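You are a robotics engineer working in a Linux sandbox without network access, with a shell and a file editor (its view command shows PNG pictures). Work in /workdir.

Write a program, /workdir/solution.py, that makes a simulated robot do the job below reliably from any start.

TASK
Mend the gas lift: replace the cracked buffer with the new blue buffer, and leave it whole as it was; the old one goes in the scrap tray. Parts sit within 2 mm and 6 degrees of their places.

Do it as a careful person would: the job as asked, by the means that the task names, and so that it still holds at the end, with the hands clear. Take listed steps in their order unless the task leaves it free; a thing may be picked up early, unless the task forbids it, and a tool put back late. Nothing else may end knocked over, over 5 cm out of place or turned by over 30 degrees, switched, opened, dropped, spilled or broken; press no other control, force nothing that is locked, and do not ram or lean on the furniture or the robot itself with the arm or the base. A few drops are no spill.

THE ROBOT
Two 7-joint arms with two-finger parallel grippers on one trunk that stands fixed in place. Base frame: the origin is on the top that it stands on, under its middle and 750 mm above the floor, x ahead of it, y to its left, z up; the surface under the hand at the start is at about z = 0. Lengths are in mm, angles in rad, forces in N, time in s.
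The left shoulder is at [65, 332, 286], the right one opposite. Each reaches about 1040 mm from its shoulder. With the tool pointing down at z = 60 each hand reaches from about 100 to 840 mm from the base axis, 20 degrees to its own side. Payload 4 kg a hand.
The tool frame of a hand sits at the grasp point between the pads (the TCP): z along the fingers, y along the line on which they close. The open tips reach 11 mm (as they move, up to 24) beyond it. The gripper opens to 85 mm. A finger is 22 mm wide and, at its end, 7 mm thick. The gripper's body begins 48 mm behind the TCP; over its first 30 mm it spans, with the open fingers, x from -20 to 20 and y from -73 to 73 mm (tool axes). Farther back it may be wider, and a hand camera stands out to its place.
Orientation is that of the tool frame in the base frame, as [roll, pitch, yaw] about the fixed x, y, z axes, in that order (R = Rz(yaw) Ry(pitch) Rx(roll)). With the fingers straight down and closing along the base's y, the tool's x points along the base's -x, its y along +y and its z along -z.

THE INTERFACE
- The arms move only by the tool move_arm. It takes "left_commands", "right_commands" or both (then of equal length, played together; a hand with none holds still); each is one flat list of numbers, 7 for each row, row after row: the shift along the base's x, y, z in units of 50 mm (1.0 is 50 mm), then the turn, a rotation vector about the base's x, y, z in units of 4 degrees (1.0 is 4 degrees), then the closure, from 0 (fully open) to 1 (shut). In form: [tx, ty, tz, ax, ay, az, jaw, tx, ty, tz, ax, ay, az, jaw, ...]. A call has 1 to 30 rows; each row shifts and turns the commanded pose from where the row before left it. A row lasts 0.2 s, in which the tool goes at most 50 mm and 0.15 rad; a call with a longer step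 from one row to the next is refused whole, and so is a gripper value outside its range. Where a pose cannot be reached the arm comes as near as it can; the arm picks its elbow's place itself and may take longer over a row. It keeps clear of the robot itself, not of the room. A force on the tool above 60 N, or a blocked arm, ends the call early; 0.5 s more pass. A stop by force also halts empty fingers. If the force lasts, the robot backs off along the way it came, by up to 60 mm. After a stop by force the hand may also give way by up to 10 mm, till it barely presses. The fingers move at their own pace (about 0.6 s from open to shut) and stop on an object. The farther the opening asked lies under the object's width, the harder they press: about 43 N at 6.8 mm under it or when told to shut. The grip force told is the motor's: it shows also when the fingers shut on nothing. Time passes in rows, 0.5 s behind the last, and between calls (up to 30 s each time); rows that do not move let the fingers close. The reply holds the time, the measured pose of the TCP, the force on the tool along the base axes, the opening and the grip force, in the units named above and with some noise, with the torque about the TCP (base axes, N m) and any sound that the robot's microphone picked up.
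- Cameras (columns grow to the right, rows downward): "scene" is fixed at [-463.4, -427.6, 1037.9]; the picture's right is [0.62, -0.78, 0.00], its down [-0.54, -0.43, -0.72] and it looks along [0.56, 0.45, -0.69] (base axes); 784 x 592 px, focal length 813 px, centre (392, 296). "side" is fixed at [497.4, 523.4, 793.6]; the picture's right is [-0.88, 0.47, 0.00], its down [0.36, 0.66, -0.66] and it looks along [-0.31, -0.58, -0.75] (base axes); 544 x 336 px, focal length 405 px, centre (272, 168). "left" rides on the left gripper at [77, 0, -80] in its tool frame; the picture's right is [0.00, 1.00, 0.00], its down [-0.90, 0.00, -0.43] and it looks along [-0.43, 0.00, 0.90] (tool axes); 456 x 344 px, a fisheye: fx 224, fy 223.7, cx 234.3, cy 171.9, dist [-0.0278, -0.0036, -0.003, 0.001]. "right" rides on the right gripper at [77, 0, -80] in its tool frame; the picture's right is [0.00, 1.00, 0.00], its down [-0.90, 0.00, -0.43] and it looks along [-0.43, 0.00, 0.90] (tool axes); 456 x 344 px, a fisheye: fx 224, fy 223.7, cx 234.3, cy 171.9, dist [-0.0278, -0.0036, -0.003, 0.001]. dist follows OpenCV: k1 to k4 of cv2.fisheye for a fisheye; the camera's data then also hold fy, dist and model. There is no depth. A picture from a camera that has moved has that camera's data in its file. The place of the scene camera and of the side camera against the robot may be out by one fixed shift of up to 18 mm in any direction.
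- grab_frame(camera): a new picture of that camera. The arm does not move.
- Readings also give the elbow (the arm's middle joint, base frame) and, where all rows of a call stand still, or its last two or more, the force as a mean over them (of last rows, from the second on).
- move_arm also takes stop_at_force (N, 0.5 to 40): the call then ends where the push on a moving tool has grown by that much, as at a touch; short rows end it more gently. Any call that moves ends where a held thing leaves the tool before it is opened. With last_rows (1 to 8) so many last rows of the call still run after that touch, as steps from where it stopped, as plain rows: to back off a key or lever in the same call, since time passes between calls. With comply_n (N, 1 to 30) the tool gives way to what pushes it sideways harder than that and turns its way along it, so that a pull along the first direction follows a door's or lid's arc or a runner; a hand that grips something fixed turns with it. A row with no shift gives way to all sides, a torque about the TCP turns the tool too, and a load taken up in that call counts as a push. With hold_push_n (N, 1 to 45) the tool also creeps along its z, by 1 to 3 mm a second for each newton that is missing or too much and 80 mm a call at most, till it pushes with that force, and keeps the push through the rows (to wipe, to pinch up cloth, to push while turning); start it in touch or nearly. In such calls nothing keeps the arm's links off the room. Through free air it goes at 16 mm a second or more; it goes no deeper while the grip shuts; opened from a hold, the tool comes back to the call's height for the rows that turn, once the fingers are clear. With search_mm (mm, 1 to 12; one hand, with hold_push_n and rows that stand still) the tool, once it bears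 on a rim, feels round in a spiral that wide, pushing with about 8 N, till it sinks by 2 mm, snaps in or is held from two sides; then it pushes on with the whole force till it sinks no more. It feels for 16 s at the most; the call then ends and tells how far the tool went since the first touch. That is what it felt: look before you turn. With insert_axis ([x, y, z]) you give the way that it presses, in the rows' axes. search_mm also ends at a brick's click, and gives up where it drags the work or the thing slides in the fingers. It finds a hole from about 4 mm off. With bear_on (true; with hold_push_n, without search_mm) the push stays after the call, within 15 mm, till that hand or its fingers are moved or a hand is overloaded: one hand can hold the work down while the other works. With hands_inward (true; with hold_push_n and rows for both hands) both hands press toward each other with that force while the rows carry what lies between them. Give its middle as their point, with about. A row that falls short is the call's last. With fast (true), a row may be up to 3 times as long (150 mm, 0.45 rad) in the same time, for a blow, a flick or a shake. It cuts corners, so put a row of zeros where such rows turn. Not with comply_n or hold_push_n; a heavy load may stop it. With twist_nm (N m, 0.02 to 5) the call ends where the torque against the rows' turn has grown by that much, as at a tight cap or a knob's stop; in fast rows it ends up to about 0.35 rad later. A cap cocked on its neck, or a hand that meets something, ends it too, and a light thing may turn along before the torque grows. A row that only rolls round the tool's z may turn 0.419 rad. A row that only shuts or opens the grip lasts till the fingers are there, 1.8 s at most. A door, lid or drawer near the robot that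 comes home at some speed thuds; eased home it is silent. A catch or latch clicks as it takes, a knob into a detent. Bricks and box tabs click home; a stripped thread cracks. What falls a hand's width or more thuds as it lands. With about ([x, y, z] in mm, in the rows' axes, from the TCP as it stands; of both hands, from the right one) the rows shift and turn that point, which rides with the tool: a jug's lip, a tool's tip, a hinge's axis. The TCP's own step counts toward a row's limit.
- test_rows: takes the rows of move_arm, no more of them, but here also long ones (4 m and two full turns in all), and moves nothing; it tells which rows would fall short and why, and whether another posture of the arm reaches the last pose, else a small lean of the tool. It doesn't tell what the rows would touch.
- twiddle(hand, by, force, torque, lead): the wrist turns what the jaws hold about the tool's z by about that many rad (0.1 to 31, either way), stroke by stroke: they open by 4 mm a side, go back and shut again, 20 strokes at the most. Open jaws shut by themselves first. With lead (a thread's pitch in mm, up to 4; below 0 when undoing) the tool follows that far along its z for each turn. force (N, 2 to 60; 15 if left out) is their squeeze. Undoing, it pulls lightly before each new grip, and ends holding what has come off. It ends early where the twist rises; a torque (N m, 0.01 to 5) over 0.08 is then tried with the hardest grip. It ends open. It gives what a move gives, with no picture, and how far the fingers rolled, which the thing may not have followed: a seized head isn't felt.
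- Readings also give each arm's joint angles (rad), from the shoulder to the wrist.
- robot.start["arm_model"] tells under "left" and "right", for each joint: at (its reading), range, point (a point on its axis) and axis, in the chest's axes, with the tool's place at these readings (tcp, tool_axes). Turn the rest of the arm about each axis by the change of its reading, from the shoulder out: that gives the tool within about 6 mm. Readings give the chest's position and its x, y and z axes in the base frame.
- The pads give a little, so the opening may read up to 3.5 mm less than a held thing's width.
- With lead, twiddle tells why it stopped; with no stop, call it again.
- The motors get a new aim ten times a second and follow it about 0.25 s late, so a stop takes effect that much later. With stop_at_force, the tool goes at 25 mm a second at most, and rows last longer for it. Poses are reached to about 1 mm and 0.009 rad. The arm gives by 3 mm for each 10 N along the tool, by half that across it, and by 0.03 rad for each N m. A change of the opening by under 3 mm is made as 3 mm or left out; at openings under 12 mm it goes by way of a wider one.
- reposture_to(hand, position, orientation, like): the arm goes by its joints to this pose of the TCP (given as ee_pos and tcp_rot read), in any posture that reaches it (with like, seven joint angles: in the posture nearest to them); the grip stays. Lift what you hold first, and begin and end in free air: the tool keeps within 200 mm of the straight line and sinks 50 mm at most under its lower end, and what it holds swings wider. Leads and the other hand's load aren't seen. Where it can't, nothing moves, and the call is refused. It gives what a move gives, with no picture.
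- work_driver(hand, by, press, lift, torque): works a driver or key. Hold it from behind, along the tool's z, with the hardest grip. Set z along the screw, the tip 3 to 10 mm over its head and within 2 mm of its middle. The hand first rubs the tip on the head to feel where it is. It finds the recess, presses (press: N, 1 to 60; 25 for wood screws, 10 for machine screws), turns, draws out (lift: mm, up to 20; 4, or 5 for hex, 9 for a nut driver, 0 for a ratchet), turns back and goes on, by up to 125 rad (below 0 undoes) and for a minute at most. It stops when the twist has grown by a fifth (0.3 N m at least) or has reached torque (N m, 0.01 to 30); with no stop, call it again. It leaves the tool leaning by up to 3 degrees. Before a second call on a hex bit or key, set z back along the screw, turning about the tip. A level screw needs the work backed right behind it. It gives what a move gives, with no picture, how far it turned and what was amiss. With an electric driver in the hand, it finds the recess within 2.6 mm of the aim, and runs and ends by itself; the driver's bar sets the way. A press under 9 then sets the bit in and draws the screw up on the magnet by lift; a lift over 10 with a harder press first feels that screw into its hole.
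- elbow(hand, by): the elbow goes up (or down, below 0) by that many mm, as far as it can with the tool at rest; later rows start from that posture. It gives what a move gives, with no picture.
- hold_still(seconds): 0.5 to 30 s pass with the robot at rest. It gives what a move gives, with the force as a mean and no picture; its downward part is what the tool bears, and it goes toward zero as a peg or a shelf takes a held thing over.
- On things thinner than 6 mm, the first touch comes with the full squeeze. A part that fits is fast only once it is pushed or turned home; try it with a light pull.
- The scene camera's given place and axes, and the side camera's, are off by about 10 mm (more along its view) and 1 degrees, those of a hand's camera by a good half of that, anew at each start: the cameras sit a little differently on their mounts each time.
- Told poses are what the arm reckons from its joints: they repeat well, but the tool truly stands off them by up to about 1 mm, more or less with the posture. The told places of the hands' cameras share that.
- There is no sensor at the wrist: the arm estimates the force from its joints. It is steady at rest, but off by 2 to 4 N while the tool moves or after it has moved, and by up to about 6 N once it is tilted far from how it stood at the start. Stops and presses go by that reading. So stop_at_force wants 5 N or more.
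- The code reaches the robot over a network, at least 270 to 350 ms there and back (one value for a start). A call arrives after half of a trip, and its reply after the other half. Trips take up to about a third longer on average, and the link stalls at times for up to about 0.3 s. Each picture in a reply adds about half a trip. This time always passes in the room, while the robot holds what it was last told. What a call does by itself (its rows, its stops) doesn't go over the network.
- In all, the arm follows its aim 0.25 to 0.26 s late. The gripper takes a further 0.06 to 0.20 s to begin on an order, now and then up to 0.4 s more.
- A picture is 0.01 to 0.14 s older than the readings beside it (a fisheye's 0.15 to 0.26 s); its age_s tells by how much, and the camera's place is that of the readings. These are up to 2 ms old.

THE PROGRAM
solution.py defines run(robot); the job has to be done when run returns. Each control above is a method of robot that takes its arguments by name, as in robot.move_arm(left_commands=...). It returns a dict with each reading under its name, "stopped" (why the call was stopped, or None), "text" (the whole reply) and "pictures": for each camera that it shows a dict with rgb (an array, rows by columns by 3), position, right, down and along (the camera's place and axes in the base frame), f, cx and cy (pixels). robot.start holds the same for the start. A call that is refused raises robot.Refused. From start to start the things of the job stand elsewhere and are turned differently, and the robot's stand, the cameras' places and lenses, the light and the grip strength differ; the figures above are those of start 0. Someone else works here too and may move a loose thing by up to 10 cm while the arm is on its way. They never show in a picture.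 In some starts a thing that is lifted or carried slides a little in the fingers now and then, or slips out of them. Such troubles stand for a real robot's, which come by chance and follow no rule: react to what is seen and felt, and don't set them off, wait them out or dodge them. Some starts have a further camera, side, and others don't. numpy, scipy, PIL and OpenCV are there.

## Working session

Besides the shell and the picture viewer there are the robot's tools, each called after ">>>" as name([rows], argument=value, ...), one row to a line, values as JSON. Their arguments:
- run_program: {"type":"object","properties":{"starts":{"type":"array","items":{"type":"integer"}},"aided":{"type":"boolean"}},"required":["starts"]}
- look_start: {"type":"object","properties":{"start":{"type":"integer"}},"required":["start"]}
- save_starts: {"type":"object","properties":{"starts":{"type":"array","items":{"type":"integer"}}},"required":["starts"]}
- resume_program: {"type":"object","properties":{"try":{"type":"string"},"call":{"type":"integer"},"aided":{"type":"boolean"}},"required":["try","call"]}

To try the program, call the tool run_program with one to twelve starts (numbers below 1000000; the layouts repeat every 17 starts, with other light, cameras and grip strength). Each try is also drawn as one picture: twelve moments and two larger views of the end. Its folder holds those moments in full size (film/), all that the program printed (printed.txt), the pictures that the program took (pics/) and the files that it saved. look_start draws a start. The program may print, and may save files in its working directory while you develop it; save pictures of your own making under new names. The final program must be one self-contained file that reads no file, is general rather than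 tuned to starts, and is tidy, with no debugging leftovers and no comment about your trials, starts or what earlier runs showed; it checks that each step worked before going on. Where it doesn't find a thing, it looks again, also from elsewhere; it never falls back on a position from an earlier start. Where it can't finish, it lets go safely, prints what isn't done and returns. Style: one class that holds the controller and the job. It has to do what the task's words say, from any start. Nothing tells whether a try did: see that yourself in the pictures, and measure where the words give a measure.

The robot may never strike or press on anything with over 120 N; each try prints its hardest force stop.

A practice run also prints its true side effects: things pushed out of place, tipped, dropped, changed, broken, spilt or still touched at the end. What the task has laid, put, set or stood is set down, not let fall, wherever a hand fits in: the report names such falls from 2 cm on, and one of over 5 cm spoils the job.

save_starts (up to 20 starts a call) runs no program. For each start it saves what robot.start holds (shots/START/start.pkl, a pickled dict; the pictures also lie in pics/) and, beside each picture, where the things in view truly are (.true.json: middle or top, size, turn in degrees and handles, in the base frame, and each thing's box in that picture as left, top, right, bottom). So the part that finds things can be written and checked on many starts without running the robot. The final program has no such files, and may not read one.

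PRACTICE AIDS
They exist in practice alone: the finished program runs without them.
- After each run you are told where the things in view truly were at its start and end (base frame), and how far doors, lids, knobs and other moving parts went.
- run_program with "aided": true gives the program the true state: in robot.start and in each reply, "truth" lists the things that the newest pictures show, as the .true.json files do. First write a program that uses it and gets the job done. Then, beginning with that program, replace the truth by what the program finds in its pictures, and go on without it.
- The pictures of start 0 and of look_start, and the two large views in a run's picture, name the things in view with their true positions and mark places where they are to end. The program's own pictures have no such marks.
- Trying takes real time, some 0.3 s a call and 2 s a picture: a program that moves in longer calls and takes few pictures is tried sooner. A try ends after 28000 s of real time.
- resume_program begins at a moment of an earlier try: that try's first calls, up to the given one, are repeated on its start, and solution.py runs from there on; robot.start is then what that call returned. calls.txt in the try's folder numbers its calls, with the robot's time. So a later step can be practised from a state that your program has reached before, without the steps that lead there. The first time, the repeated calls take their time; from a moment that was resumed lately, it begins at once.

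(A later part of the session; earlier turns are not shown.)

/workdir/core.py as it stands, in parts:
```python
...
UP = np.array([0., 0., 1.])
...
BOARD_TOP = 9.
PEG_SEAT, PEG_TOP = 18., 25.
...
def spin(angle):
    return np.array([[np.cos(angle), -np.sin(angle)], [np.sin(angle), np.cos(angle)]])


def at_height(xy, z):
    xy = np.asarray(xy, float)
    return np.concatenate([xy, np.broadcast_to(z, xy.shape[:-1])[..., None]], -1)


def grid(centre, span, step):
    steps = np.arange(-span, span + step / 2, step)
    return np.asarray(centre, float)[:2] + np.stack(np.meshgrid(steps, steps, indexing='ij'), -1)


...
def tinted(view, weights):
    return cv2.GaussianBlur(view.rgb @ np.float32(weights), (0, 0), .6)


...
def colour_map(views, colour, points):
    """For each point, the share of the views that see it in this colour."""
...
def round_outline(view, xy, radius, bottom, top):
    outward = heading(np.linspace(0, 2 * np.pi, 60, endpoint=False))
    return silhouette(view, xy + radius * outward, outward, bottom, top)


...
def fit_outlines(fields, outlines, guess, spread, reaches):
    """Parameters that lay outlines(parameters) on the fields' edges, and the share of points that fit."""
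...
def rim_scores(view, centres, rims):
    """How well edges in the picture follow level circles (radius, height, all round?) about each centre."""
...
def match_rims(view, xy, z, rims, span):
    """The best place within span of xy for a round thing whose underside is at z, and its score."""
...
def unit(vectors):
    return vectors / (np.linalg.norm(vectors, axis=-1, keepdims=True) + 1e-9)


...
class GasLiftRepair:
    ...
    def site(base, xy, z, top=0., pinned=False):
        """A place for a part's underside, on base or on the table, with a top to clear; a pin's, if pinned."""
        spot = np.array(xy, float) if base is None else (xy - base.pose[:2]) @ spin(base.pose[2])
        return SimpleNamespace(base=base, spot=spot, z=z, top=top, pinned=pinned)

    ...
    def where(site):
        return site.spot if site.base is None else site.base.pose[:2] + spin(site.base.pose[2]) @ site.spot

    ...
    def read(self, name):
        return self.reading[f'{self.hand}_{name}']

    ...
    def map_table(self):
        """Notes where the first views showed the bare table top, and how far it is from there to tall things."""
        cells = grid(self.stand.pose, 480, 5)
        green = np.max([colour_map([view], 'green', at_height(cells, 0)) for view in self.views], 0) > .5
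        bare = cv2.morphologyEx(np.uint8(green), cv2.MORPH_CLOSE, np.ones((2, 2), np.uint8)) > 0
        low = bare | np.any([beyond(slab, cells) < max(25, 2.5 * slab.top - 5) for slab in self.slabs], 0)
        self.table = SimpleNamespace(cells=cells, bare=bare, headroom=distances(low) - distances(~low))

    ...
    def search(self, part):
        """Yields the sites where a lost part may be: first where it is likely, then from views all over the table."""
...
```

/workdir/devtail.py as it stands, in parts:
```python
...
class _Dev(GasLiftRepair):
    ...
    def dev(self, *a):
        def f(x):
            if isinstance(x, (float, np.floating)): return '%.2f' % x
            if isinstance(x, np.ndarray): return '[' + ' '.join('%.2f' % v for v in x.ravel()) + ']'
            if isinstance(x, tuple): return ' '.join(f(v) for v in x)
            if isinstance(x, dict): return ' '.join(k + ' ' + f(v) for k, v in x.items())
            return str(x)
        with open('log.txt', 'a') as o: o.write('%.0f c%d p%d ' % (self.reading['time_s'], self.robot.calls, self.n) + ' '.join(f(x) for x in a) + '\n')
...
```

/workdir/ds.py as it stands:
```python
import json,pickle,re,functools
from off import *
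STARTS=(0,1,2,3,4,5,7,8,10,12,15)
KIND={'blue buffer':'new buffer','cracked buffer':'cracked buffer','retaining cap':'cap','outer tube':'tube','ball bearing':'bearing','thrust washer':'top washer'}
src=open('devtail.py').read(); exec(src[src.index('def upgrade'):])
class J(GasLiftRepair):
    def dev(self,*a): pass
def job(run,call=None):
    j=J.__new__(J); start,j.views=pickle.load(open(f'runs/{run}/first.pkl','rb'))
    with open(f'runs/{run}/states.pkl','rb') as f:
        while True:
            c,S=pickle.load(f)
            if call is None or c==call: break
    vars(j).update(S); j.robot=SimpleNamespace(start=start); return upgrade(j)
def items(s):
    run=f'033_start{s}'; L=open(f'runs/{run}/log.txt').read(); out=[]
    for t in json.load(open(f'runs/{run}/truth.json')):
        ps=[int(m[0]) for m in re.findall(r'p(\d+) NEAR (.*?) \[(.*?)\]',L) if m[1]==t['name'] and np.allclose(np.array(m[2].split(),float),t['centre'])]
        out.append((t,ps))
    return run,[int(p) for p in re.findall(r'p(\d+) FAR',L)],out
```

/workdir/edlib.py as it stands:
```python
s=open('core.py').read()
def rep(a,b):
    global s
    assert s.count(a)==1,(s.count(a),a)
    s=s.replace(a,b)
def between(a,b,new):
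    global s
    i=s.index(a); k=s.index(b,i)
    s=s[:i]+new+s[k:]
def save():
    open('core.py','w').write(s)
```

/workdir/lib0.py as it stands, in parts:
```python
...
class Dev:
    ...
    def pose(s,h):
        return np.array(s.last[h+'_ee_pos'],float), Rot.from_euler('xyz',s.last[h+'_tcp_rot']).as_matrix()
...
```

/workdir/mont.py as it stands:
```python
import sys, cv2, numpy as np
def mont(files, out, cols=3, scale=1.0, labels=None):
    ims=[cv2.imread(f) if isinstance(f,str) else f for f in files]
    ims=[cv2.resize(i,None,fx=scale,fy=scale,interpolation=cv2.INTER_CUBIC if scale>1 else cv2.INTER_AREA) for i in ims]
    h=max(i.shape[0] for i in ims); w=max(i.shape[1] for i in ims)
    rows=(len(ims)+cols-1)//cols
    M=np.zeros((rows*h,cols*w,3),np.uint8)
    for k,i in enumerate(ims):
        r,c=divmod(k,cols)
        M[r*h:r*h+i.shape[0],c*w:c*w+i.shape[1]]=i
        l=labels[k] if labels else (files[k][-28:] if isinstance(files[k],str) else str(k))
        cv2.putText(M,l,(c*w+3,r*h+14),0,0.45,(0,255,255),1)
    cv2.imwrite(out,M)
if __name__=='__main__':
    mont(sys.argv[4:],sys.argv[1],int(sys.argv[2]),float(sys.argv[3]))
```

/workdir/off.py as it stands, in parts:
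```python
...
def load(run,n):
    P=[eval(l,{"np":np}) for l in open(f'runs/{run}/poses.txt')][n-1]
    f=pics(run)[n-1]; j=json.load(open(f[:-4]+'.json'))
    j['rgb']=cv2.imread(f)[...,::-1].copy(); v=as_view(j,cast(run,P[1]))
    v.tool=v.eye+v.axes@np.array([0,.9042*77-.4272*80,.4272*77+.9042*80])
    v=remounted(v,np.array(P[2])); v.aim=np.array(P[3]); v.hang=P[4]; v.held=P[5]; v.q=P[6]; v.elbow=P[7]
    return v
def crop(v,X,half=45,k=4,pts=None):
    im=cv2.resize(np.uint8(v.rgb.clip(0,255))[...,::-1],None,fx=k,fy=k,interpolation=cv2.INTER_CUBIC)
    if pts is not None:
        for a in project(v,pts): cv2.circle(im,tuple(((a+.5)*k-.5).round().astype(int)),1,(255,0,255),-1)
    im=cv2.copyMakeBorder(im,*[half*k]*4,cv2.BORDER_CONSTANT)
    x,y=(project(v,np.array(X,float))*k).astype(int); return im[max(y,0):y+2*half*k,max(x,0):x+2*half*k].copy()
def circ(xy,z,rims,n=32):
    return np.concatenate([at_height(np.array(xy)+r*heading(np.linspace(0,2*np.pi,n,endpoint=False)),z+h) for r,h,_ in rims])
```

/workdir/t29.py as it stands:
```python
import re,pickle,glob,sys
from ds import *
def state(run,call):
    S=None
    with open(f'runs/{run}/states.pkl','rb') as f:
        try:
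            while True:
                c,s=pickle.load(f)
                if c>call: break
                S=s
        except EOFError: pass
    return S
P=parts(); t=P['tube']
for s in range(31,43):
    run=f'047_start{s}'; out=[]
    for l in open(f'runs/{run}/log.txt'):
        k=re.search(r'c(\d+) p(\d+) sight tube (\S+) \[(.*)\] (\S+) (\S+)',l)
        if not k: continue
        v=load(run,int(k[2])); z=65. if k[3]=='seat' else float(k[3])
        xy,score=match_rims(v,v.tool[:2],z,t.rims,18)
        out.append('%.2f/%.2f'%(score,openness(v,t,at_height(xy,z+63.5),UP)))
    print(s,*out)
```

View /workdir/v/a.png

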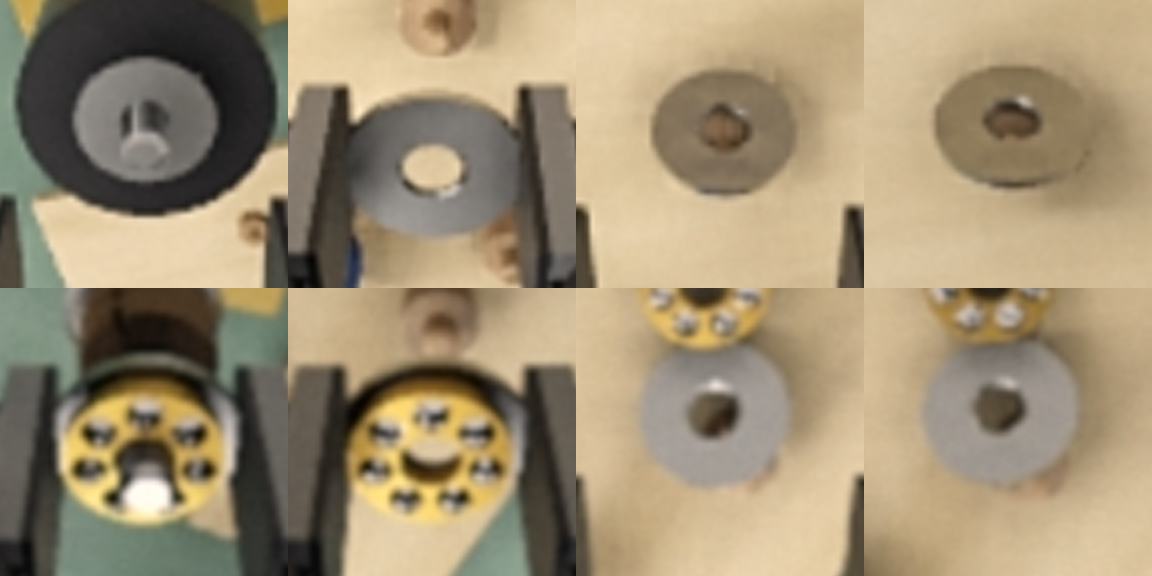

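```bash
cd /workdir && grep -n "peg \[" runs/061_start55/log.txt; grep -n "c12[0-4] " runs/061_start55/log.txt | cut -c1-200; cat > t37.py <<'EOF'
from ds import *
from t29h import state
run='061_start55'
S=state(run,110); j=J.__new__(J); vars(j).update(S)
ims=[]
v=load(run,8)
rims = [(7, 0, False), (7, PEG_SEAT - BOARD_TOP, True), (3, PEG_TOP - BOARD_TOP - 1, True)]
S0=state(run,40); j0=J.__new__(J); vars(j0).update(S0)
for peg in j0.pegs:
    xy=j0.where(peg); print(peg.spot,xy)
    ims.append(crop(v,at_height(xy,15),20,6,circ(xy,9,rims,12)))
v=load(run,24)
row=[]
for peg in j.pegs:
    xy=j.where(peg); row.append(crop(v,at_height(xy,15),20,6,circ(xy,9,rims,12)))
cv2.imwrite('v/a.png',np.vstack([np.hstack(ims),np.hstack(row)]))
EOF
sed -n '1,/return S/p' t29.py > t29h.py; python3 t37.py
```

```text
9:50 c34 p8 peg [-3.53 59.31] 0.37 0.00
10:50 c34 p8 peg [-60.39 -40.89] 0.33 0.74
11:50 c34 p8 peg [-2.28 -56.72] 0.32 0.00
12:50 c34 p8 peg [60.39 0.67] 0.32 0.00
13:50 c34 p8 peg [-4.94 0.00] 0.29 0.00
14:50 c34 p8 peg [60.39 59.95] 0.32 0.00
15:50 c34 p8 peg [-53.33 1.68] 0.22 0.00
16:50 c34 p8 peg [-43.11 -30.67] 0.13 0.35
75:233 c121 p24 track peg board [0.76 0.25 -0.00] 0.89
76:233 c121 p24 in hand bearing on the lower washer 0.77 0.05 0.44 25.20
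77:238 c123 p24 touch [0.30 7.30]
78:238 c123 p24 down 0 7.30 0.30 [-0.8, -1.1, 1.5]
79:245 c124 p24 TEXT the right tool went since the first touch: [-4.4, 3.2, -6.8]
80:245 c124 p24 TEXT stopped in row 2 (right hand): it sank and bears again, or is held from two sides; the commanded pose is now the measured one
81:245 c124 p24 down 1 0.10 -6.90 [1.4, -2.7, 1.4]
[-3.53 59.31] [ 440.4  -310.84]
[ -2.28 -56.72] [ 523.28 -392.06]
[60.39  0.67] [ 527.07 -307.17]
[-4.94  0.  ] [ 481.31 -353.8 ]
[60.39 59.95] [ 485.18 -265.22]
```

View /workdir/v/a.png

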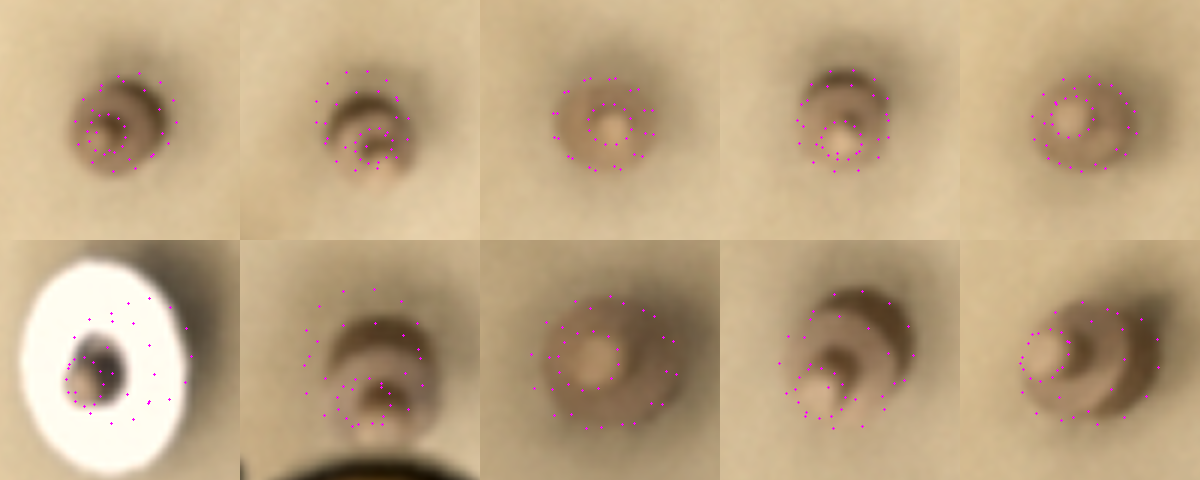

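```bash
cd /workdir && cat > t38.py <<'EOF'
from ds import *
from t29h import state
import glob,itertools
from multiprocessing import Pool
rims = [(7, 0, False), (7, PEG_SEAT - BOARD_TOP, True), (3, PEG_TOP - BOARD_TOP - 1, True)]
LAT=np.array([(60,-5.5),(0,-5.5),(-60,-5.5),(0,59.5),(-60,59.5)])
def errs(spots):
    best=None
    for k in range(4):
        for m in (1,-1):
            L=LAT*[m,1]@spin(k*np.pi/2); d=np.array([min((s-l for l in L),key=np.linalg.norm) for s in spots])
            if best is None or np.linalg.norm(d,axis=1).sum()<np.linalg.norm(best,axis=1).sum(): best=d
    return np.linalg.norm(best,axis=1)
def multi(views,xy,rims,span=6,w=None):
    for reach, step in ((span, .75), (.8, .2)):
        c = at_height(grid(xy, reach, step).reshape(-1, 2), BOARD_TOP)
        s = sum(rim_scores(v, c, rims) for v in views); xy = c[s.argmax(), :2]
    return xy
def one(run):
    try:
        f=open(f'{run}/states.pkl','rb'); c,S=pickle.load(f); views=pickle.load(open(f'{run}/first.pkl','rb'))[1]
    except Exception as e: return None
    j=J.__new__(J); vars(j).update(S); out=[]
    sp=lambda xy: j.site(j.board,xy,0).spot
    P=[j.where(p) for p in j.pegs]
    out.append(errs([p.spot for p in j.pegs]))
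    out.append(errs([sp(multi(views,xy,rims)) for xy in P]))
    out.append(errs([sp(multi(views[-2:],xy,rims)) for xy in P]))
    out.append(errs([sp(multi(views[-1:]*3+views[:-1],xy,rims)) for xy in P]))
    return run,len(P),[o.max() for o in out],[o.mean() for o in out]
if __name__=='__main__':
    runs=[r for k in ('043','047','056','059','061') for r in sorted(glob.glob(f'runs/{k}_start*'))]
    R=[r for r in Pool(4).map(one,runs) if r]
    for r in R:
        if max(r[2])>1.6 or r[1]!=5: print(r[0],r[1],np.array(r[2]))
    print(len(R),np.mean([r[2] for r in R],0),np.mean([r[3] for r in R],0))
EOF
python3 t38.py
```

```text
runs/043_start32 5 [1.57 1.92 1.8  1.71]
runs/043_start34 5 [0.82 4.25 0.91 0.89]
runs/043_start35 5 [1.63 0.56 1.01 0.78]
runs/043_start37 4 [1.07 6.71 1.31 1.5 ]
runs/043_start38 4 [4.29 4.49 4.29 4.49]
runs/043_start39 5 [1.72 1.69 1.72 1.67]
runs/043_start40 5 [2.09 2.79 1.9  1.9 ]
runs/043_start41 5 [1.83 1.85 1.85 1.85]
runs/043_start42 4 [2.   3.86 1.9  1.72]
runs/047_start31 4 [1.94 1.3  1.48 1.41]
runs/047_start32 5 [1.8  1.96 1.8  1.75]
runs/047_start34 5 [0.89 4.41 0.89 4.27]
runs/047_start35 4 [1.44 0.7  1.07 0.85]
runs/047_start37 4 [0.92 6.62 1.23 1.33]
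runs/047_start38 3 [3.16 4.04 2.07 4.28]
runs/047_start39 5 [1.76 1.77 1.63 1.8 ]
runs/047_start40 5 [2.13 1.56 1.9  1.9 ]
runs/047_start41 5 [1.73 1.57 1.74 1.72]
runs/047_start42 4 [1.58 3.92 1.58 1.45]
runs/056_start1 5 [1.18 1.92 1.3  1.58]
runs/056_start10 4 [1.1  0.4  0.85 0.5 ]
runs/056_start11 4 [0.73 1.17 1.03 1.03]
runs/056_start13 5 [1.12 2.07 1.26 1.77]
runs/056_start16 3 [1.25 1.91 1.15 1.58]
runs/056_start2 5 [1.03 1.61 1.08 1.29]
runs/056_start6 5 [1.49 1.65 1.53 1.53]
runs/056_start9 5 [1.62 1.   1.47 1.25]
runs/059_start44 5 [1.46 1.84 1.86 1.55]
runs/059_start45 5 [1.25 4.6  0.99 0.98]
runs/059_start46 5 [2.07 2.   1.95 2.01]
runs/059_start49 5 [1.46 1.67 1.45 1.56]
runs/059_start50 4 [1.19 4.93 1.04 4.84]
runs/059_start52 5 [1.3  1.76 1.97 1.49]
runs/059_start53 5 [1.41 2.01 1.24 1.57]
runs/061_start55 5 [4.6  4.9  1.91 4.6 ]
runs/061_start56 4 [1.24 1.96 1.32 1.5 ]
runs/061_start57 5 [1.13 2.98 1.18 1.13]
runs/061_start59 4 [1.28 3.41 1.7  1.45]
runs/061_start62 5 [1.8  1.45 1.82 1.49]
runs/061_start63 4 [1.44 1.56 1.44 1.32]
runs/061_start64 5 [1.62 1.42 1.65 1.42]
runs/061_start68 5 [1.5  2.48 1.74 1.84]
59 [1.54 2.16 1.47 1.64] [1.05 1.54 1.08 1.18]
```

```bash
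cd /workdir && cat > t39.py <<'EOF'
from ds import *
import glob,itertools,sys
from multiprocessing import Pool
LAT=np.array([(60,-5.5),(0,-5.5),(-60,-5.5),(0,59.5),(-60,59.5)])
def get(run):
    try:
        f=open(f'{run}/states.pkl','rb'); c,S=pickle.load(f); views=pickle.load(open(f'{run}/first.pkl','rb'))[1]
    except Exception as e: return None
    j=J.__new__(J); vars(j).update(S); spots=[p.spot for p in j.pegs+j.pins]
    best=None
    for k in range(4):
        for m in (1,-1):
            T=np.diag([m,1.])@spin(k*np.pi/2); L=LAT@T
            e=sum(min(8,min(np.linalg.norm(s-l) for s in spots)) for l in L)
            if best is None or e<best[0]: best=e,T,m
    T=best[1]@spin(j.board.pose[2]).T
    return dict(run=run,view=views[-1],view2=views[-2],T=T,o=j.board.pose[:2],m=best[2],half=j.board.half)
if __name__=='__main__':
    runs=[r for k in ('043','047','056','059','061') for r in sorted(glob.glob(f'runs/{k}_start*'))]
    R=[r for r in Pool(4).map(get,runs) if r]
    pickle.dump(R,open('pegs.pkl','wb'))
    print([r['m'] for r in R])
    rows=[]
    for r in R[::5]:
        rows.append(np.vstack([crop(r['view'],at_height(r['o']+l@r['T'],15),14,4) for l in LAT]))
    cv2.imwrite('v/a.png',np.hstack(rows))
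EOF
python3 t39.py
```

```text
[1, 1, 1, 1, 1, 1, 1, 1, 1, 1, 1, 1, 1, 1, 1, 1, 1, 1, 1, 1, 1, 1, 1, 1, 1, 1, 1, 1, 1, 1, 1, 1, 1, 1, 1, 1, 1, 1, 1, 1, 1, 1, 1, 1, 1, 1, 1, 1, 1, 1, 1, 1, 1, 1, 1, 1, 1, 1, 1]
```

View /workdir/v/a.png

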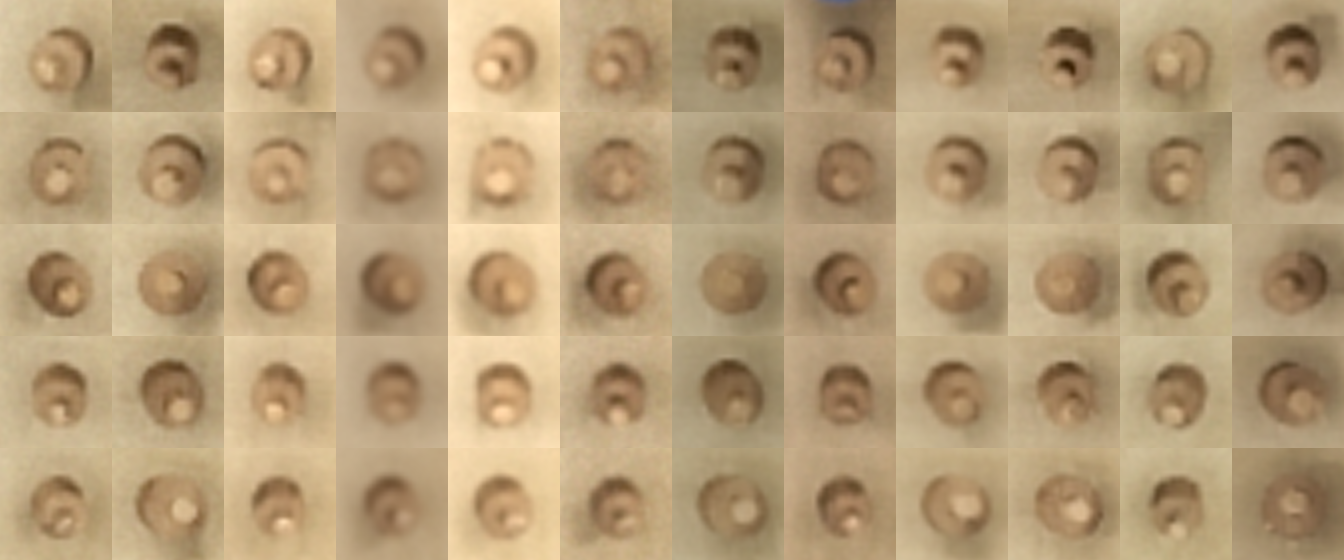

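```bash
cd /workdir && cat > t40.py <<'EOF'
from ds import *
from multiprocessing import Pool
R=pickle.load(open('pegs.pkl','rb'))
LAT=np.array([(60,-5.5),(0,-5.5),(-60,-5.5),(0,59.5),(-60,59.5)])
def fields(v):
    r,g,b=cv2.split(cv2.GaussianBlur(v.rgb,(0,0),.6))
    return dict(red=1000*(r-g)/(r+g+1),dark=-(r+g+b)/3,negg=-g,mix=r-2*g, mix2=r-1.5*g)
def one(r):
    v=r['view']; F=fields(v); out={}
    rnd=np.random.default_rng(0)
    for l in LAT:
        xy=r['o']+l@r['T']; g=xy+rnd.uniform(-3,3,2)
        for k,f in F.items():
            for rad,top in ((7,18),(6.5,18),(7,19)):
                p,sh=fit_outlines([f],lambda p:[round_outline(v,p,rad,9,top)],g,[3,3],(4,2))
                out.setdefault((k,rad,top),[]).append(np.r_[(p-xy)@r['T'].T,sh,(p-xy)@unit(xy-v.eye[:2])])
    return out
if __name__=='__main__':
    O=Pool(4).map(one,R)
    for k in O[0]:
        A=np.array([o[k] for o in O]); d=A[...,:2]-np.median(A[...,:2],0); e=np.linalg.norm(d,axis=-1)
        print(k,'mean %.2f p95 %.2f max %.2f'%(e.mean(),np.percentile(e,95),e.max()),'share %.2f min %.2f'%(A[...,2].mean(),A[...,2].min()),'radial %.2f'%A[...,3].mean(),np.median(A[...,:2],0).ravel().round(1))
    rows=[]
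    for r in R[::5]:
        v=r['view']; f=fields(v)['red']; w=SimpleNamespace(**vars(v)); w.rgb=np.dstack([f*1.6]*3)
        rows.append(np.vstack([crop(w,at_height(r['o']+l@r['T'],15),14,4) for l in LAT[:3]]))
    cv2.imwrite('v/a.png',np.hstack(rows))
EOF
python3 t40.py
```

```text
('red', 7, 18) mean 0.64 p95 1.32 max 5.27 share 0.90 min 0.20 radial 1.02 [ 1.   0.7  0.3  0.5 -0.   0.7  0.6  1.4 -0.1  1.6]
('red', 6.5, 18) mean 0.61 p95 1.28 max 5.95 share 0.90 min 0.20 radial 0.87 [0.9 0.5 0.3 0.6 0.1 0.6 0.4 1.2 0.  1.2]
('red', 7, 19) mean 0.66 p95 1.35 max 5.51 share 0.83 min 0.18 radial 0.92 [ 0.8  0.6  0.3  0.4 -0.1  0.7  0.6  1.4 -0.1  1.5]
('dark', 7, 18) mean 0.53 p95 1.19 max 1.61 share 0.77 min 0.35 radial 0.76 [0.8 0.6 0.4 0.5 0.  0.6 0.4 1.1 0.1 1.2]
('dark', 6.5, 18) mean 0.63 p95 1.34 max 5.13 share 0.67 min 0.18 radial 0.48 [0.7 0.6 0.6 0.3 0.3 0.6 0.2 0.7 0.5 0.8]
('dark', 7, 19) mean 0.52 p95 1.14 max 1.53 share 0.77 min 0.37 radial 0.63 [0.6 0.5 0.3 0.4 0.1 0.6 0.4 1.  0.  1.1]
('negg', 7, 18) mean 0.52 p95 1.19 max 1.58 share 0.79 min 0.45 radial 0.76 [0.8 0.6 0.3 0.5 0.  0.6 0.4 1.2 0.1 1.2]
('negg', 6.5, 18) mean 0.62 p95 1.30 max 2.01 share 0.69 min 0.37 radial 0.49 [0.7 0.6 0.5 0.4 0.1 0.6 0.3 0.8 0.4 0.8]
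('negg', 7, 19) mean 0.52 p95 1.16 max 1.55 share 0.79 min 0.47 radial 0.63 [0.6 0.5 0.3 0.4 0.1 0.6 0.4 1.  0.1 1.1]
('mix', 7, 18) mean 0.52 p95 1.19 max 1.55 share 0.86 min 0.50 radial 0.78 [0.8 0.6 0.3 0.5 0.1 0.6 0.5 1.2 0.1 1.2]
('mix', 6.5, 18) mean 0.58 p95 1.27 max 1.90 share 0.77 min 0.40 radial 0.55 [0.8 0.5 0.5 0.4 0.  0.6 0.3 0.8 0.3 0.8]
('mix', 7, 19) mean 0.52 p95 1.18 max 1.50 share 0.86 min 0.50 radial 0.62 [0.6 0.5 0.2 0.4 0.1 0.5 0.4 1.  0.  1.1]
('mix2', 7, 18) mean 0.53 p95 1.15 max 1.56 share 0.84 min 0.33 radial 0.78 [0.8 0.6 0.4 0.6 0.1 0.6 0.4 1.1 0.1 1.2]
('mix2', 6.5, 18) mean 0.58 p95 1.26 max 1.79 share 0.78 min 0.35 radial 0.56 [0.7 0.5 0.5 0.4 0.1 0.6 0.3 0.9 0.3 0.8]
('mix2', 7, 19) mean 0.52 p95 1.14 max 1.50 share 0.84 min 0.33 radial 0.62 [0.6 0.5 0.3 0.4 0.1 0.5 0.4 0.9 0.  1.1]
```

View /workdir/v/a.png

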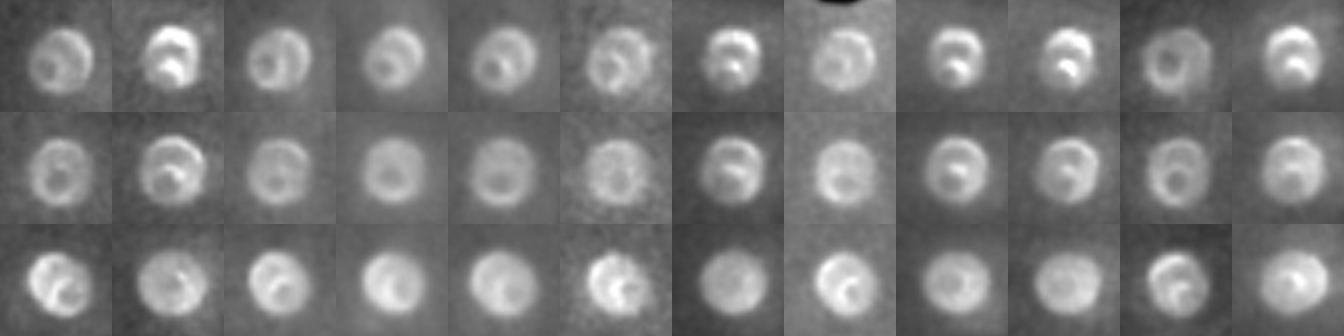

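```bash
cd /workdir && cat > t41.py <<'EOF'
from ds import *
from multiprocessing import Pool
R=pickle.load(open('pegs.pkl','rb'))
LAT=np.array([(60.6,-5),(0.2,-5.1),(-60,-5),(0.4,60.5),(-60,60.6)])
rims = [(7, 0, False), (7, PEG_SEAT - BOARD_TOP, True), (3, PEG_TOP - BOARD_TOP - 1, True)]
def one(r):
    view=r['view']; field=tinted(view,(1,-2,0)); out=[]
    cells = r['o'] + grid((0, 0), 84, 1.5).reshape(-1, 2) @ r['T']
    scores = rim_scores(view, at_height(cells, BOARD_TOP), rims)
    for _ in range(8):
        xy, score = cells[scores.argmax()], scores.max()
        scores[np.linalg.norm(cells - xy, axis=1) < 20] = -1
        blue = colour_map([view], 'blue', at_height(grid(xy, 4, 2), PEG_SEAT)).mean()
        p,share=fit_outlines([field],lambda p:[round_outline(view,p,7,BOARD_TOP,PEG_SEAT+1)],xy,[3,3],(5,3,2))
        s=(p-r['o'])@r['T'].T
        out.append([np.linalg.norm(LAT-s,axis=1).min(),score,share,blue,*s])
    return np.array(out)
if __name__=='__main__':
    A=np.array(Pool(4).map(one,R)); B=A.reshape(-1,6)
    true=B[:,0]<8
    print(true.sum()/len(R),'err',B[true,0].mean(),np.sort(B[true,0])[-8:])
    print('true score',np.sort(B[true,1])[:10],'share',np.sort(B[true,2])[:10],'blue',np.sort(B[true,3])[-5:])
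    o=B[~true&(B[:,3]<.3)&(B[:,1]>.12)]
    print(o[np.argsort(-o[:,2])][:14]); print(np.sort(o[:,1])[-10:])
    pin=np.linalg.norm(B[:,4:]-[0,-62],axis=1)<10; print('pin',pin.sum(),np.sort(B[pin,1])[:10])
    print('sum true',np.sort((B[:,1]+B[:,2]/2)[true])[:10],'other',np.sort(o[:,1]+o[:,2]/2)[-10:])
EOF
python3 t41.py
```

```text
5.0 err 0.5267242823621084 [1.25 1.29 1.31 1.33 1.42 1.44 1.45 1.47]
true score [0.18 0.18 0.19 0.21 0.21 0.22 0.22 0.23 0.23 0.23] share [0.45 0.53 0.53 0.53 0.53 0.55 0.55 0.57 0.6  0.62] blue [0. 0. 0. 0. 0.]
[[ 51.96   0.2    0.48   0.    -3.07 -56.96]
 [ 31.39   0.13   0.38   0.    51.11 -34.92]
 [ 79.26   0.12   0.37   0.    17.04 -82.55]
 [ 55.28   0.2    0.33   0.     5.04 -60.17]
 [ 52.4    0.2    0.32   0.    -3.76 -57.35]
 [ 51.83   0.16   0.32   0.    -1.93 -56.89]
 [ 55.61   0.18   0.32   0.    -3.45 -60.59]
 [ 56.06   0.14   0.32   0.    -3.48 -61.04]
 [ 56.21   0.18   0.3    0.     3.78 -61.2 ]
 [ 52.38   0.18   0.3    0.    -1.08 -57.47]
 [ 48.14   0.17   0.3    0.    -3.74 -53.08]
 [ 52.13   0.18   0.28   0.    -3.29 -57.11]
 [ 56.02   0.15   0.28   0.    -3.62 -60.99]
 [ 52.05   0.15   0.28   0.    -2.77 -57.07]]
[0.19 0.2  0.2  0.2  0.2  0.2  0.21 0.21 0.21 0.22]
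pin 52 [0.12 0.14 0.15 0.15 0.15 0.15 0.15 0.15 0.15 0.15]
sum true [0.46 0.46 0.53 0.53 0.54 0.55 0.55 0.55 0.56 0.56] other [0.32 0.32 0.33 0.33 0.33 0.34 0.34 0.35 0.36 0.44]
```

```bash
cd /workdir && cat > e6.py <<'EOF'
from edlib import *
between("""        for _ in range(8):
            xy, score = match_rims(view, cells""", "        self.map_table()", """        field = tinted(view, (1, -2, 0))
        for _ in range(8):
            xy, score = cells[scores.argmax()], scores.max()
            scores[np.linalg.norm(cells - xy, axis=1) < 20] = -1
            if score < .12 or colour_map([view], 'blue', at_height(grid(xy, 4, 2), PEG_SEAT)).mean() > .3:
                continue
            fitted, share = fit_outlines([field], lambda xy: [round_outline(view, xy, 7, BOARD_TOP, PEG_SEAT + 1)],
                                         xy, [3, 3], (5, 3, 2))
            self.dev('peg', self.site(self.board, fitted, 0).spot, score, share)  #D
            kind, xy = (self.pegs, fitted) if share > .5 else (self.pins, xy)
            kind.append(self.site(self.board, xy, PEG_SEAT, PEG_TOP, True))
""")
save()
EOF
python3 e6.py; cat > t42.py <<'EOF'
import glob,re,collections,numpy as np
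D=collections.defaultdict(list); H=collections.defaultdict(list)
for f in sorted(glob.glob('runs/0[456][0-9]_start*/log.txt')):
    if int(f[5:8])<47: continue
    L=open(f).read().splitlines(); part=None
    for l in L:
        m=re.search(r'p(\d+) in hand (.*?) (-?[\d.]+) (-?[\d.]+) (-?[\d.]+) ([\d.]+)$',l)
        if m: part=m[2]; hand=[float(x) for x in m.groups()[2:]]; pic=m[1]; H[part].append(hand+[f[5:-8],pic]); continue
        m=re.search(r'down (\d) (-?[\d.]+) (-?[\d.]+)',l)
        if m and m[1]=='0':
            short=float(m[2]); gap=short-float(m[3])
            D[part,'peg' if abs(gap-7)<1.2 else 'rod'].append((short,f[5:-8],pic,hand))
for k,v in D.items():
    s=np.array([x[0] for x in v]); print(k,len(s),'median %.1f'%np.median(s))
    for x in v:
        if abs(x[0])>1.5 and k[0]!='cap' and k[0]!='new buffer': print('    ',x)
for k,v in H.items():
    a=np.array([x[:3] for x in v],float); print(k,len(a),np.percentile(a[:,0],(2,50,98)).round(1),np.percentile(a[:,2],(2,50)).round(2),[(x[0],x[1],x[2],x[4],x[5]) for x in v if abs(x[0])>2.4])
EOF
python3 t42.py
```

```text
('top washer', 'peg') 47 median 0.5
     (3.3, '047_start32', '14', [3.47, 0.29, 0.36, 24.8])
     (6.8, '047_start38', '13', [1.27, 0.29, 0.66, 25.7])
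     (3.53, '056_start1', '23', [-1.5, -0.2, 0.36, 25.2])
     (7.43, '061_start60', '20', [-2.05, 0.55, 0.34, 25.2])
     (4.3, '061_start64', '13', [3.85, 0.05, 0.39, 24.8])
('bearing on the lower washer', 'peg') 44 median 0.2
     (7.3, '061_start55', '24', [0.77, 0.05, 0.44, 25.2])
('new buffer', 'rod') 43 median 0.5
('bearing on the lower washer', 'rod') 40 median 0.0
     (2.1, '047_start42', '33', [-1.23, -0.46, 0.35, 25.5])
     (27.6, '059_start50', '33', [0.67, -0.39, 0.42, 26.0])
('upper washer', 'rod') 43 median 0.6
     (19.5, '047_start36', '43', [1.54, 0.44, 0.43, 25.2])
     (20.0, '047_start38', '45', [0.3, 0.27, 0.67, 25.7])
     (19.5, '059_start49', '36', [1.43, 0.45, 0.44, 24.8])
     (18.7, '059_start52', '36', [3.0, 0.75, 0.39, 24.8])
     (14.6, '061_start56', '54', [2.2, 0.45, 0.31, 24.8])
('tube', 'rod') 42 median 0.0
     (18.3, '047_start36', '46', [2.98, 0.32, 0.26, 48.3])
     (18.6, '047_start40', '39', [1.43, 1.26, 0.34, 49.6])
     (18.3, '056_start2', '55', [1.94, -0.44, 0.26, 49.3])
     (18.9, '059_start43', '39', [1.3, 0.2, 0.37, 48.6])
     (19.2, '059_start48', '39', [1.5, -0.0, 0.31, 49.0])
     (17.5, '059_start49', '39', [1.16, 0.15, 0.38, 48.3])
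     (17.0, '059_start50', '39', [0.48, -0.34, 0.43, 49.9])
     (16.2, '060_start53', '37', [0.61, -0.24, 0.28, 49.1])
     (18.0, '061_start58', '79', [2.18, 0.58, 0.33, 50.1])
     (3.8, '061_start66', '73', [0.85, 0.47, 0.35, 48.8])
('top washer', 'rod') 42 median 0.0
     (9.6, '047_start32', '43', [3.36, 0.47, 0.41, 24.8])
('cap', 'rod') 41 median 1.0
(None, 'rod') 1 median -6.2
     (-6.2, '049_start39', '45', [-0.24, 0.16, 0.34, 19.8])
('upper washer', 'peg') 10 median 3.5
     (8.53, '053_start39', '57', [-0.2, -0.04, 0.4, 24.7])
     (8.33, '055_start39', '24', [-0.84, 0.39, 0.41, 25.2])
     (3.63, '056_start11', '26', [-0.95, 0.55, 0.3, 25.2])
     (6.7, '056_start13', '56', [-1.34, 0.08, 0.41, 25.0])
     (3.33, '056_start14', '36', [-2.05, 0.2, 0.38, 25.2])
     (2.0, '056_start7', '43', [-0.98, 0.5, 0.38, 25.2])
     (8.63, '058_start1', '17', [-1.15, -0.0, 0.38, 25.2])
     (-4.7, '061_start56', '57', [2.2, 0.45, 0.23, 24.8])
('lower washer', 'peg') 3 median 0.1
     (9.03, '061_start58', '67', [-0.43, 0.13, 0.33, 25.2])
('lower washer', 'rod') 2 median 0.4
('bearing', 'rod') 2 median -0.4
cap 91 [-2.5 -0.6  1.3] [0.22 0.31] [(-5.85, -1.4, 0.24, '047_start32', '10'), (-3.86, 1.92, 0.22, '047_start39', '10'), (2.62, 1.6, 0.33, '061_start63', '47')]
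top washer 89 [-0.9  0.3  3.4] [0.3  0.37] [(3.47, 0.29, 0.36, '047_start32', '14'), (3.36, 0.47, 0.41, '047_start32', '43'), (3.85, 0.05, 0.39, '061_start64', '13')]
tube 163 [-2.5  1.   2.6] [0.26 0.36] [(2.63, -0.39, 0.32, '047_start32', '17'), (-2.52, 0.41, 0.36, '047_start33', '16'), (-8.75, 0.55, 0.35, '047_start36', '19'), (2.98, 0.32, 0.26, '047_start36', '46'), (2.51, -0.05, 0.35, '047_start42', '16'), (-4.63, 0.16, 0.31, '056_start13', '19'), (2.45, -0.35, 0.34, '056_start9', '24'), (2.6, 0.35, 0.29, '059_start48', '19'), (-3.69, 0.42, 0.33, '059_start49', '19'), (-2.45, 1.5, 0.33, '059_start52', '19'), (2.75, -0.21, 0.29, '061_start56', '19'), (2.47, 0.47, 0.31, '061_start59', '174')]
bearing on the lower washer 84 [-0.9  0.4  1.7] [0.31 0.36] []
cracked buffer 43 [-0.5  0.2  1.8] [0.24 0.31] [(2.5, -0.28, 0.33, '056_start2', '43')]
new buffer 49 [-1.2  0.2  4.6] [0.28 0.34] [(5.0, 0.18, 0.37, '047_start36', '30'), (4.63, 0.14, 0.32, '047_start36', '33'), (2.7, -0.07, 0.32, '059_start46', '30')]
upper washer 54 [-2.  -0.2  2.2] [0.26 0.38] [(-2.67, 0.46, 0.43, '056_start4', '59'), (3.0, 0.75, 0.39, '059_start52', '36')]
bearing 7 [-1.3 -0.4  0.8] [0.29 0.31] []
lower washer 5 [-0.4 -0.1  1.5] [0.33 0.35] []
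```

```bash
cd /workdir && cat > t43.py <<'EOF'
from off import *
ims=[]
for run,p in (('047_start32',14),('047_start32',43),('061_start64',13),('059_start49',36),('059_start52',36),('061_start56',54),('061_start56',57),('047_start36',43),('059_start43',13),('059_start44',13),('059_start45',36),('061_start60',20)):
    v=load(run,p); P=v.tool-v.hang*UP
    im=crop(v,P,28,5,circ(v.tool[:2],P[2],[(13,2,1),(5,2,1)],24)); cv2.putText(im,f'{run} {p}',(3,14),0,.5,(0,0,255),1); ims.append(im)
cv2.imwrite('v/a.png',np.vstack([np.hstack(ims[i:i+4]) for i in (0,4,8)]))
EOF
python3 t43.py; for r in 047_start32 059_start49 059_start52 061_start56 061_start64; do grep -h "grip .*washer\|in hand .*washer" runs/$r/log.txt | grep -v bearing | cut -c1-110 | sed 's/np.float64.*//' | head -8; echo; done
```

```text
104 c66 p13 grip top washer 25.30 30.10 [0.9, 0.8, -0.1] [-0.30 0.40 -0.20] [0, 
112 c71 p14 in hand top washer 3.47 0.29 0.36 24.80
362 c193 p36 grip upper washer 25.30 29.80 [2.0, 0.9, 1.1] [0.38 -0.10 -0.40] [0, 
371 c198 p37 in hand upper washer -0.58 0.03 0.43 25.30
438 c228 p42 grip top washer 24.80 26.60 [1.3, 2.2, 0.8] [-0.29 0.60 0.30] [0, 
446 c233 p43 in hand top washer 3.36 0.47 0.41 24.80

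99 c58 p12 grip top washer 25.20 36.00 [-0.6, -0.5, 0.6] [0.99 0.46 -0.00] [0, 
109 c63 p13 in hand top washer 0.13 0.25 0.37 25.20
377 c190 p35 grip upper washer 24.80 38.50 [-0.6, -0.3, 0.7] [0.32 0.11 -0.10] [0, 
386 c195 p36 in hand upper washer 1.43 0.45 0.44 24.80
465 c229 p41 grip top washer 25.20 38.80 [0.1, -0.4, 1.3] [-0.51 0.11 -0.10] [0, 
475 c234 p42 in hand top washer 0.33 0.10 0.47 25.20

99 c59 p12 grip top washer 24.80 43.70 [-0.7, -1.8, 1.1] [0.44 -0.25 -0.10] [0, 
108 c64 p13 in hand top washer 0.20 0.75 0.36 24.80
372 c188 p35 grip upper washer 25.20 43.50 [-1.6, -0.3, 1.2] [-0.38 -0.10 0.30] [0, 
380 c193 p36 in hand upper washer 3.00 0.75 0.39 24.80
455 c225 p41 grip top washer 24.80 42.70 [-1.1, -0.5, 1.5] [0.38 -0.66 0.80] [0, 
464 c230 p42 in hand top washer -0.75 0.40 0.40 24.80

98 c58 p12 grip top washer 25.70 22.50 [-1.3, -0.6, 2.5] [0.24 0.19 0.40] [0, 
107 c63 p13 in hand top washer 0.46 0.50 0.34 25.70
510 c276 p53 grip upper washer 25.10 24.60 [0.9, -0.8, 2.7] [-0.01 -0.05 -0.10] [0, 
519 c281 p54 in hand upper washer 2.20 0.45 0.31 24.80
561 c299 p57 in hand upper washer 2.20 0.45 0.23 24.80
584 c312 p59 grip upper washer 25.10 22.10 [-0.3, 0.2, 0.5] [-0.12 0.02 0.30] [0, 
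594 c317 p60 in hand upper washer 0.58 -0.09 0.34 25.10
663 c348 p65 grip top washer 25.70 25.20 [0.7, -0.8, 1.1] [-0.21 -0.06 0.10] [0, 

103 c59 p12 grip top washer 25.10 22.50 [-0.7, 2.4, 0.1] [0.67 0.25 0.30] [0, 
113 c64 p13 in hand top washer 3.85 0.05 0.39 24.80
```

View /workdir/v/a.png

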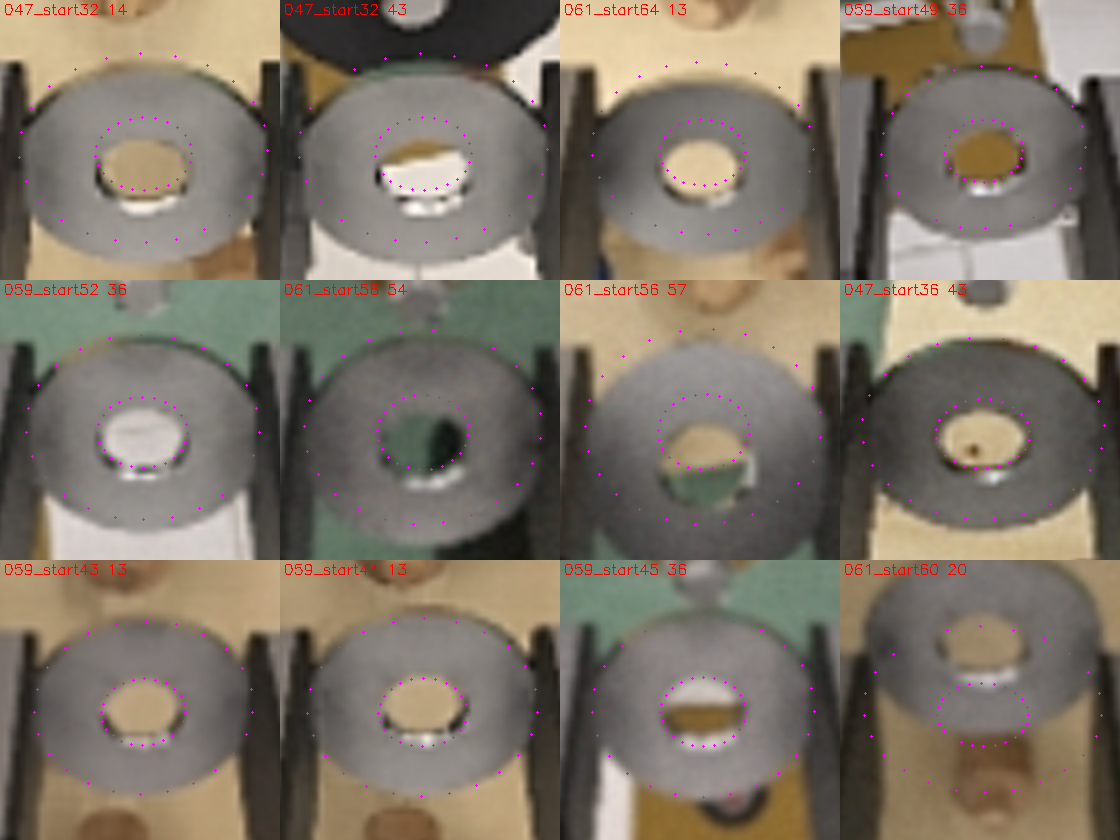

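```bash
cd /workdir && cat > t44.py <<'EOF'
import glob,re,collections,numpy as np,cv2
D=collections.defaultdict(list)
for f in sorted(glob.glob('runs/0[456][0-9]_start*/log.txt')):
    if int(f[5:8]) not in (43,47,56,59,61): continue
    L=open(f).read().splitlines(); cur=None; lean=0
    for l in L:
        m=re.search(r'plan (.*?) [\d.]+ \[(.*?)\] \[(.*?)\]',l)
        if m: lean=float(m[3].split()[-1]); z0=float(m[2].split()[2])
        m=re.search(r'p(\d+) in hand (.*?) (-?[\d.]+) (-?[\d.]+) (-?[\d.]+) ([\d.]+)$',l)
        if m: cur=dict(part=m[2],along=float(m[3]),run=f[5:-8],p=int(m[1]),lean=lean,z0=z0,width=float(m[6])); continue
        m=re.search(r'down 0 (-?[\d.]+) (-?[\d.]+)',l)
        if m and cur:
            short,e=float(m[1]),float(m[2]); cur['miss']=abs(e)<abs(short); cur['dz']=-(e if cur['miss'] else short); cur['peg']=abs(short-e-7)<1.2
            if lean==0: D[cur['part']].append(cur)
            cur=None
import pickle; pickle.dump(dict(D),open('inhand.pkl','wb'))
ims=[]
for k in ('top washer','upper washer','bearing on the lower washer','tube','new buffer','cap'):
    v=D[k]; a=np.array([[c['along'],c['dz'],c['miss']] for c in v])
    print(k,len(v),'miss',a[:,2].sum(),'fit',np.polyfit(a[:,0],a[:,1],1).round(2),'corr %.2f'%np.corrcoef(a[:,0],a[:,1])[0,1])
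    im=np.full((360,380,3),255,np.uint8); T=lambda x,y:(int(190+35*x),int(180-35*y))
    for g in range(-5,6): cv2.line(im,T(g,-5),T(g,5),(0,0,0) if g==0 else (225,)*3); cv2.line(im,T(-5,g),T(5,g),(0,0,0) if g==0 else (225,)*3)
    for c in v: cv2.circle(im,T(c['along'],c['dz']),3,(0,0,255) if c['miss'] else (0,150,0) if c['peg'] else (200,0,0),-1)
    cv2.putText(im,k,(5,15),0,.5,(0,0,0)); ims.append(im)
cv2.imwrite('v/a.png',np.vstack([np.hstack(ims[:3]),np.hstack(ims[3:])]))
EOF
python3 t44.py
```

```text
top washer 104 miss 4.0 fit [ 0.26 -0.28] corr 0.28
upper washer 50 miss 5.0 fit [ 1.26 -0.18] corr 0.77
bearing on the lower washer 80 miss 2.0 fit [ 0.17 -0.17] corr 0.25
tube 47 miss 9.0 fit [0.03 0.23] corr 0.03
new buffer 39 miss 16.0 fit [0.69 0.53] corr 0.41
cap 45 miss 2.0 fit [ 0.46 -0.62] corr 0.35
```

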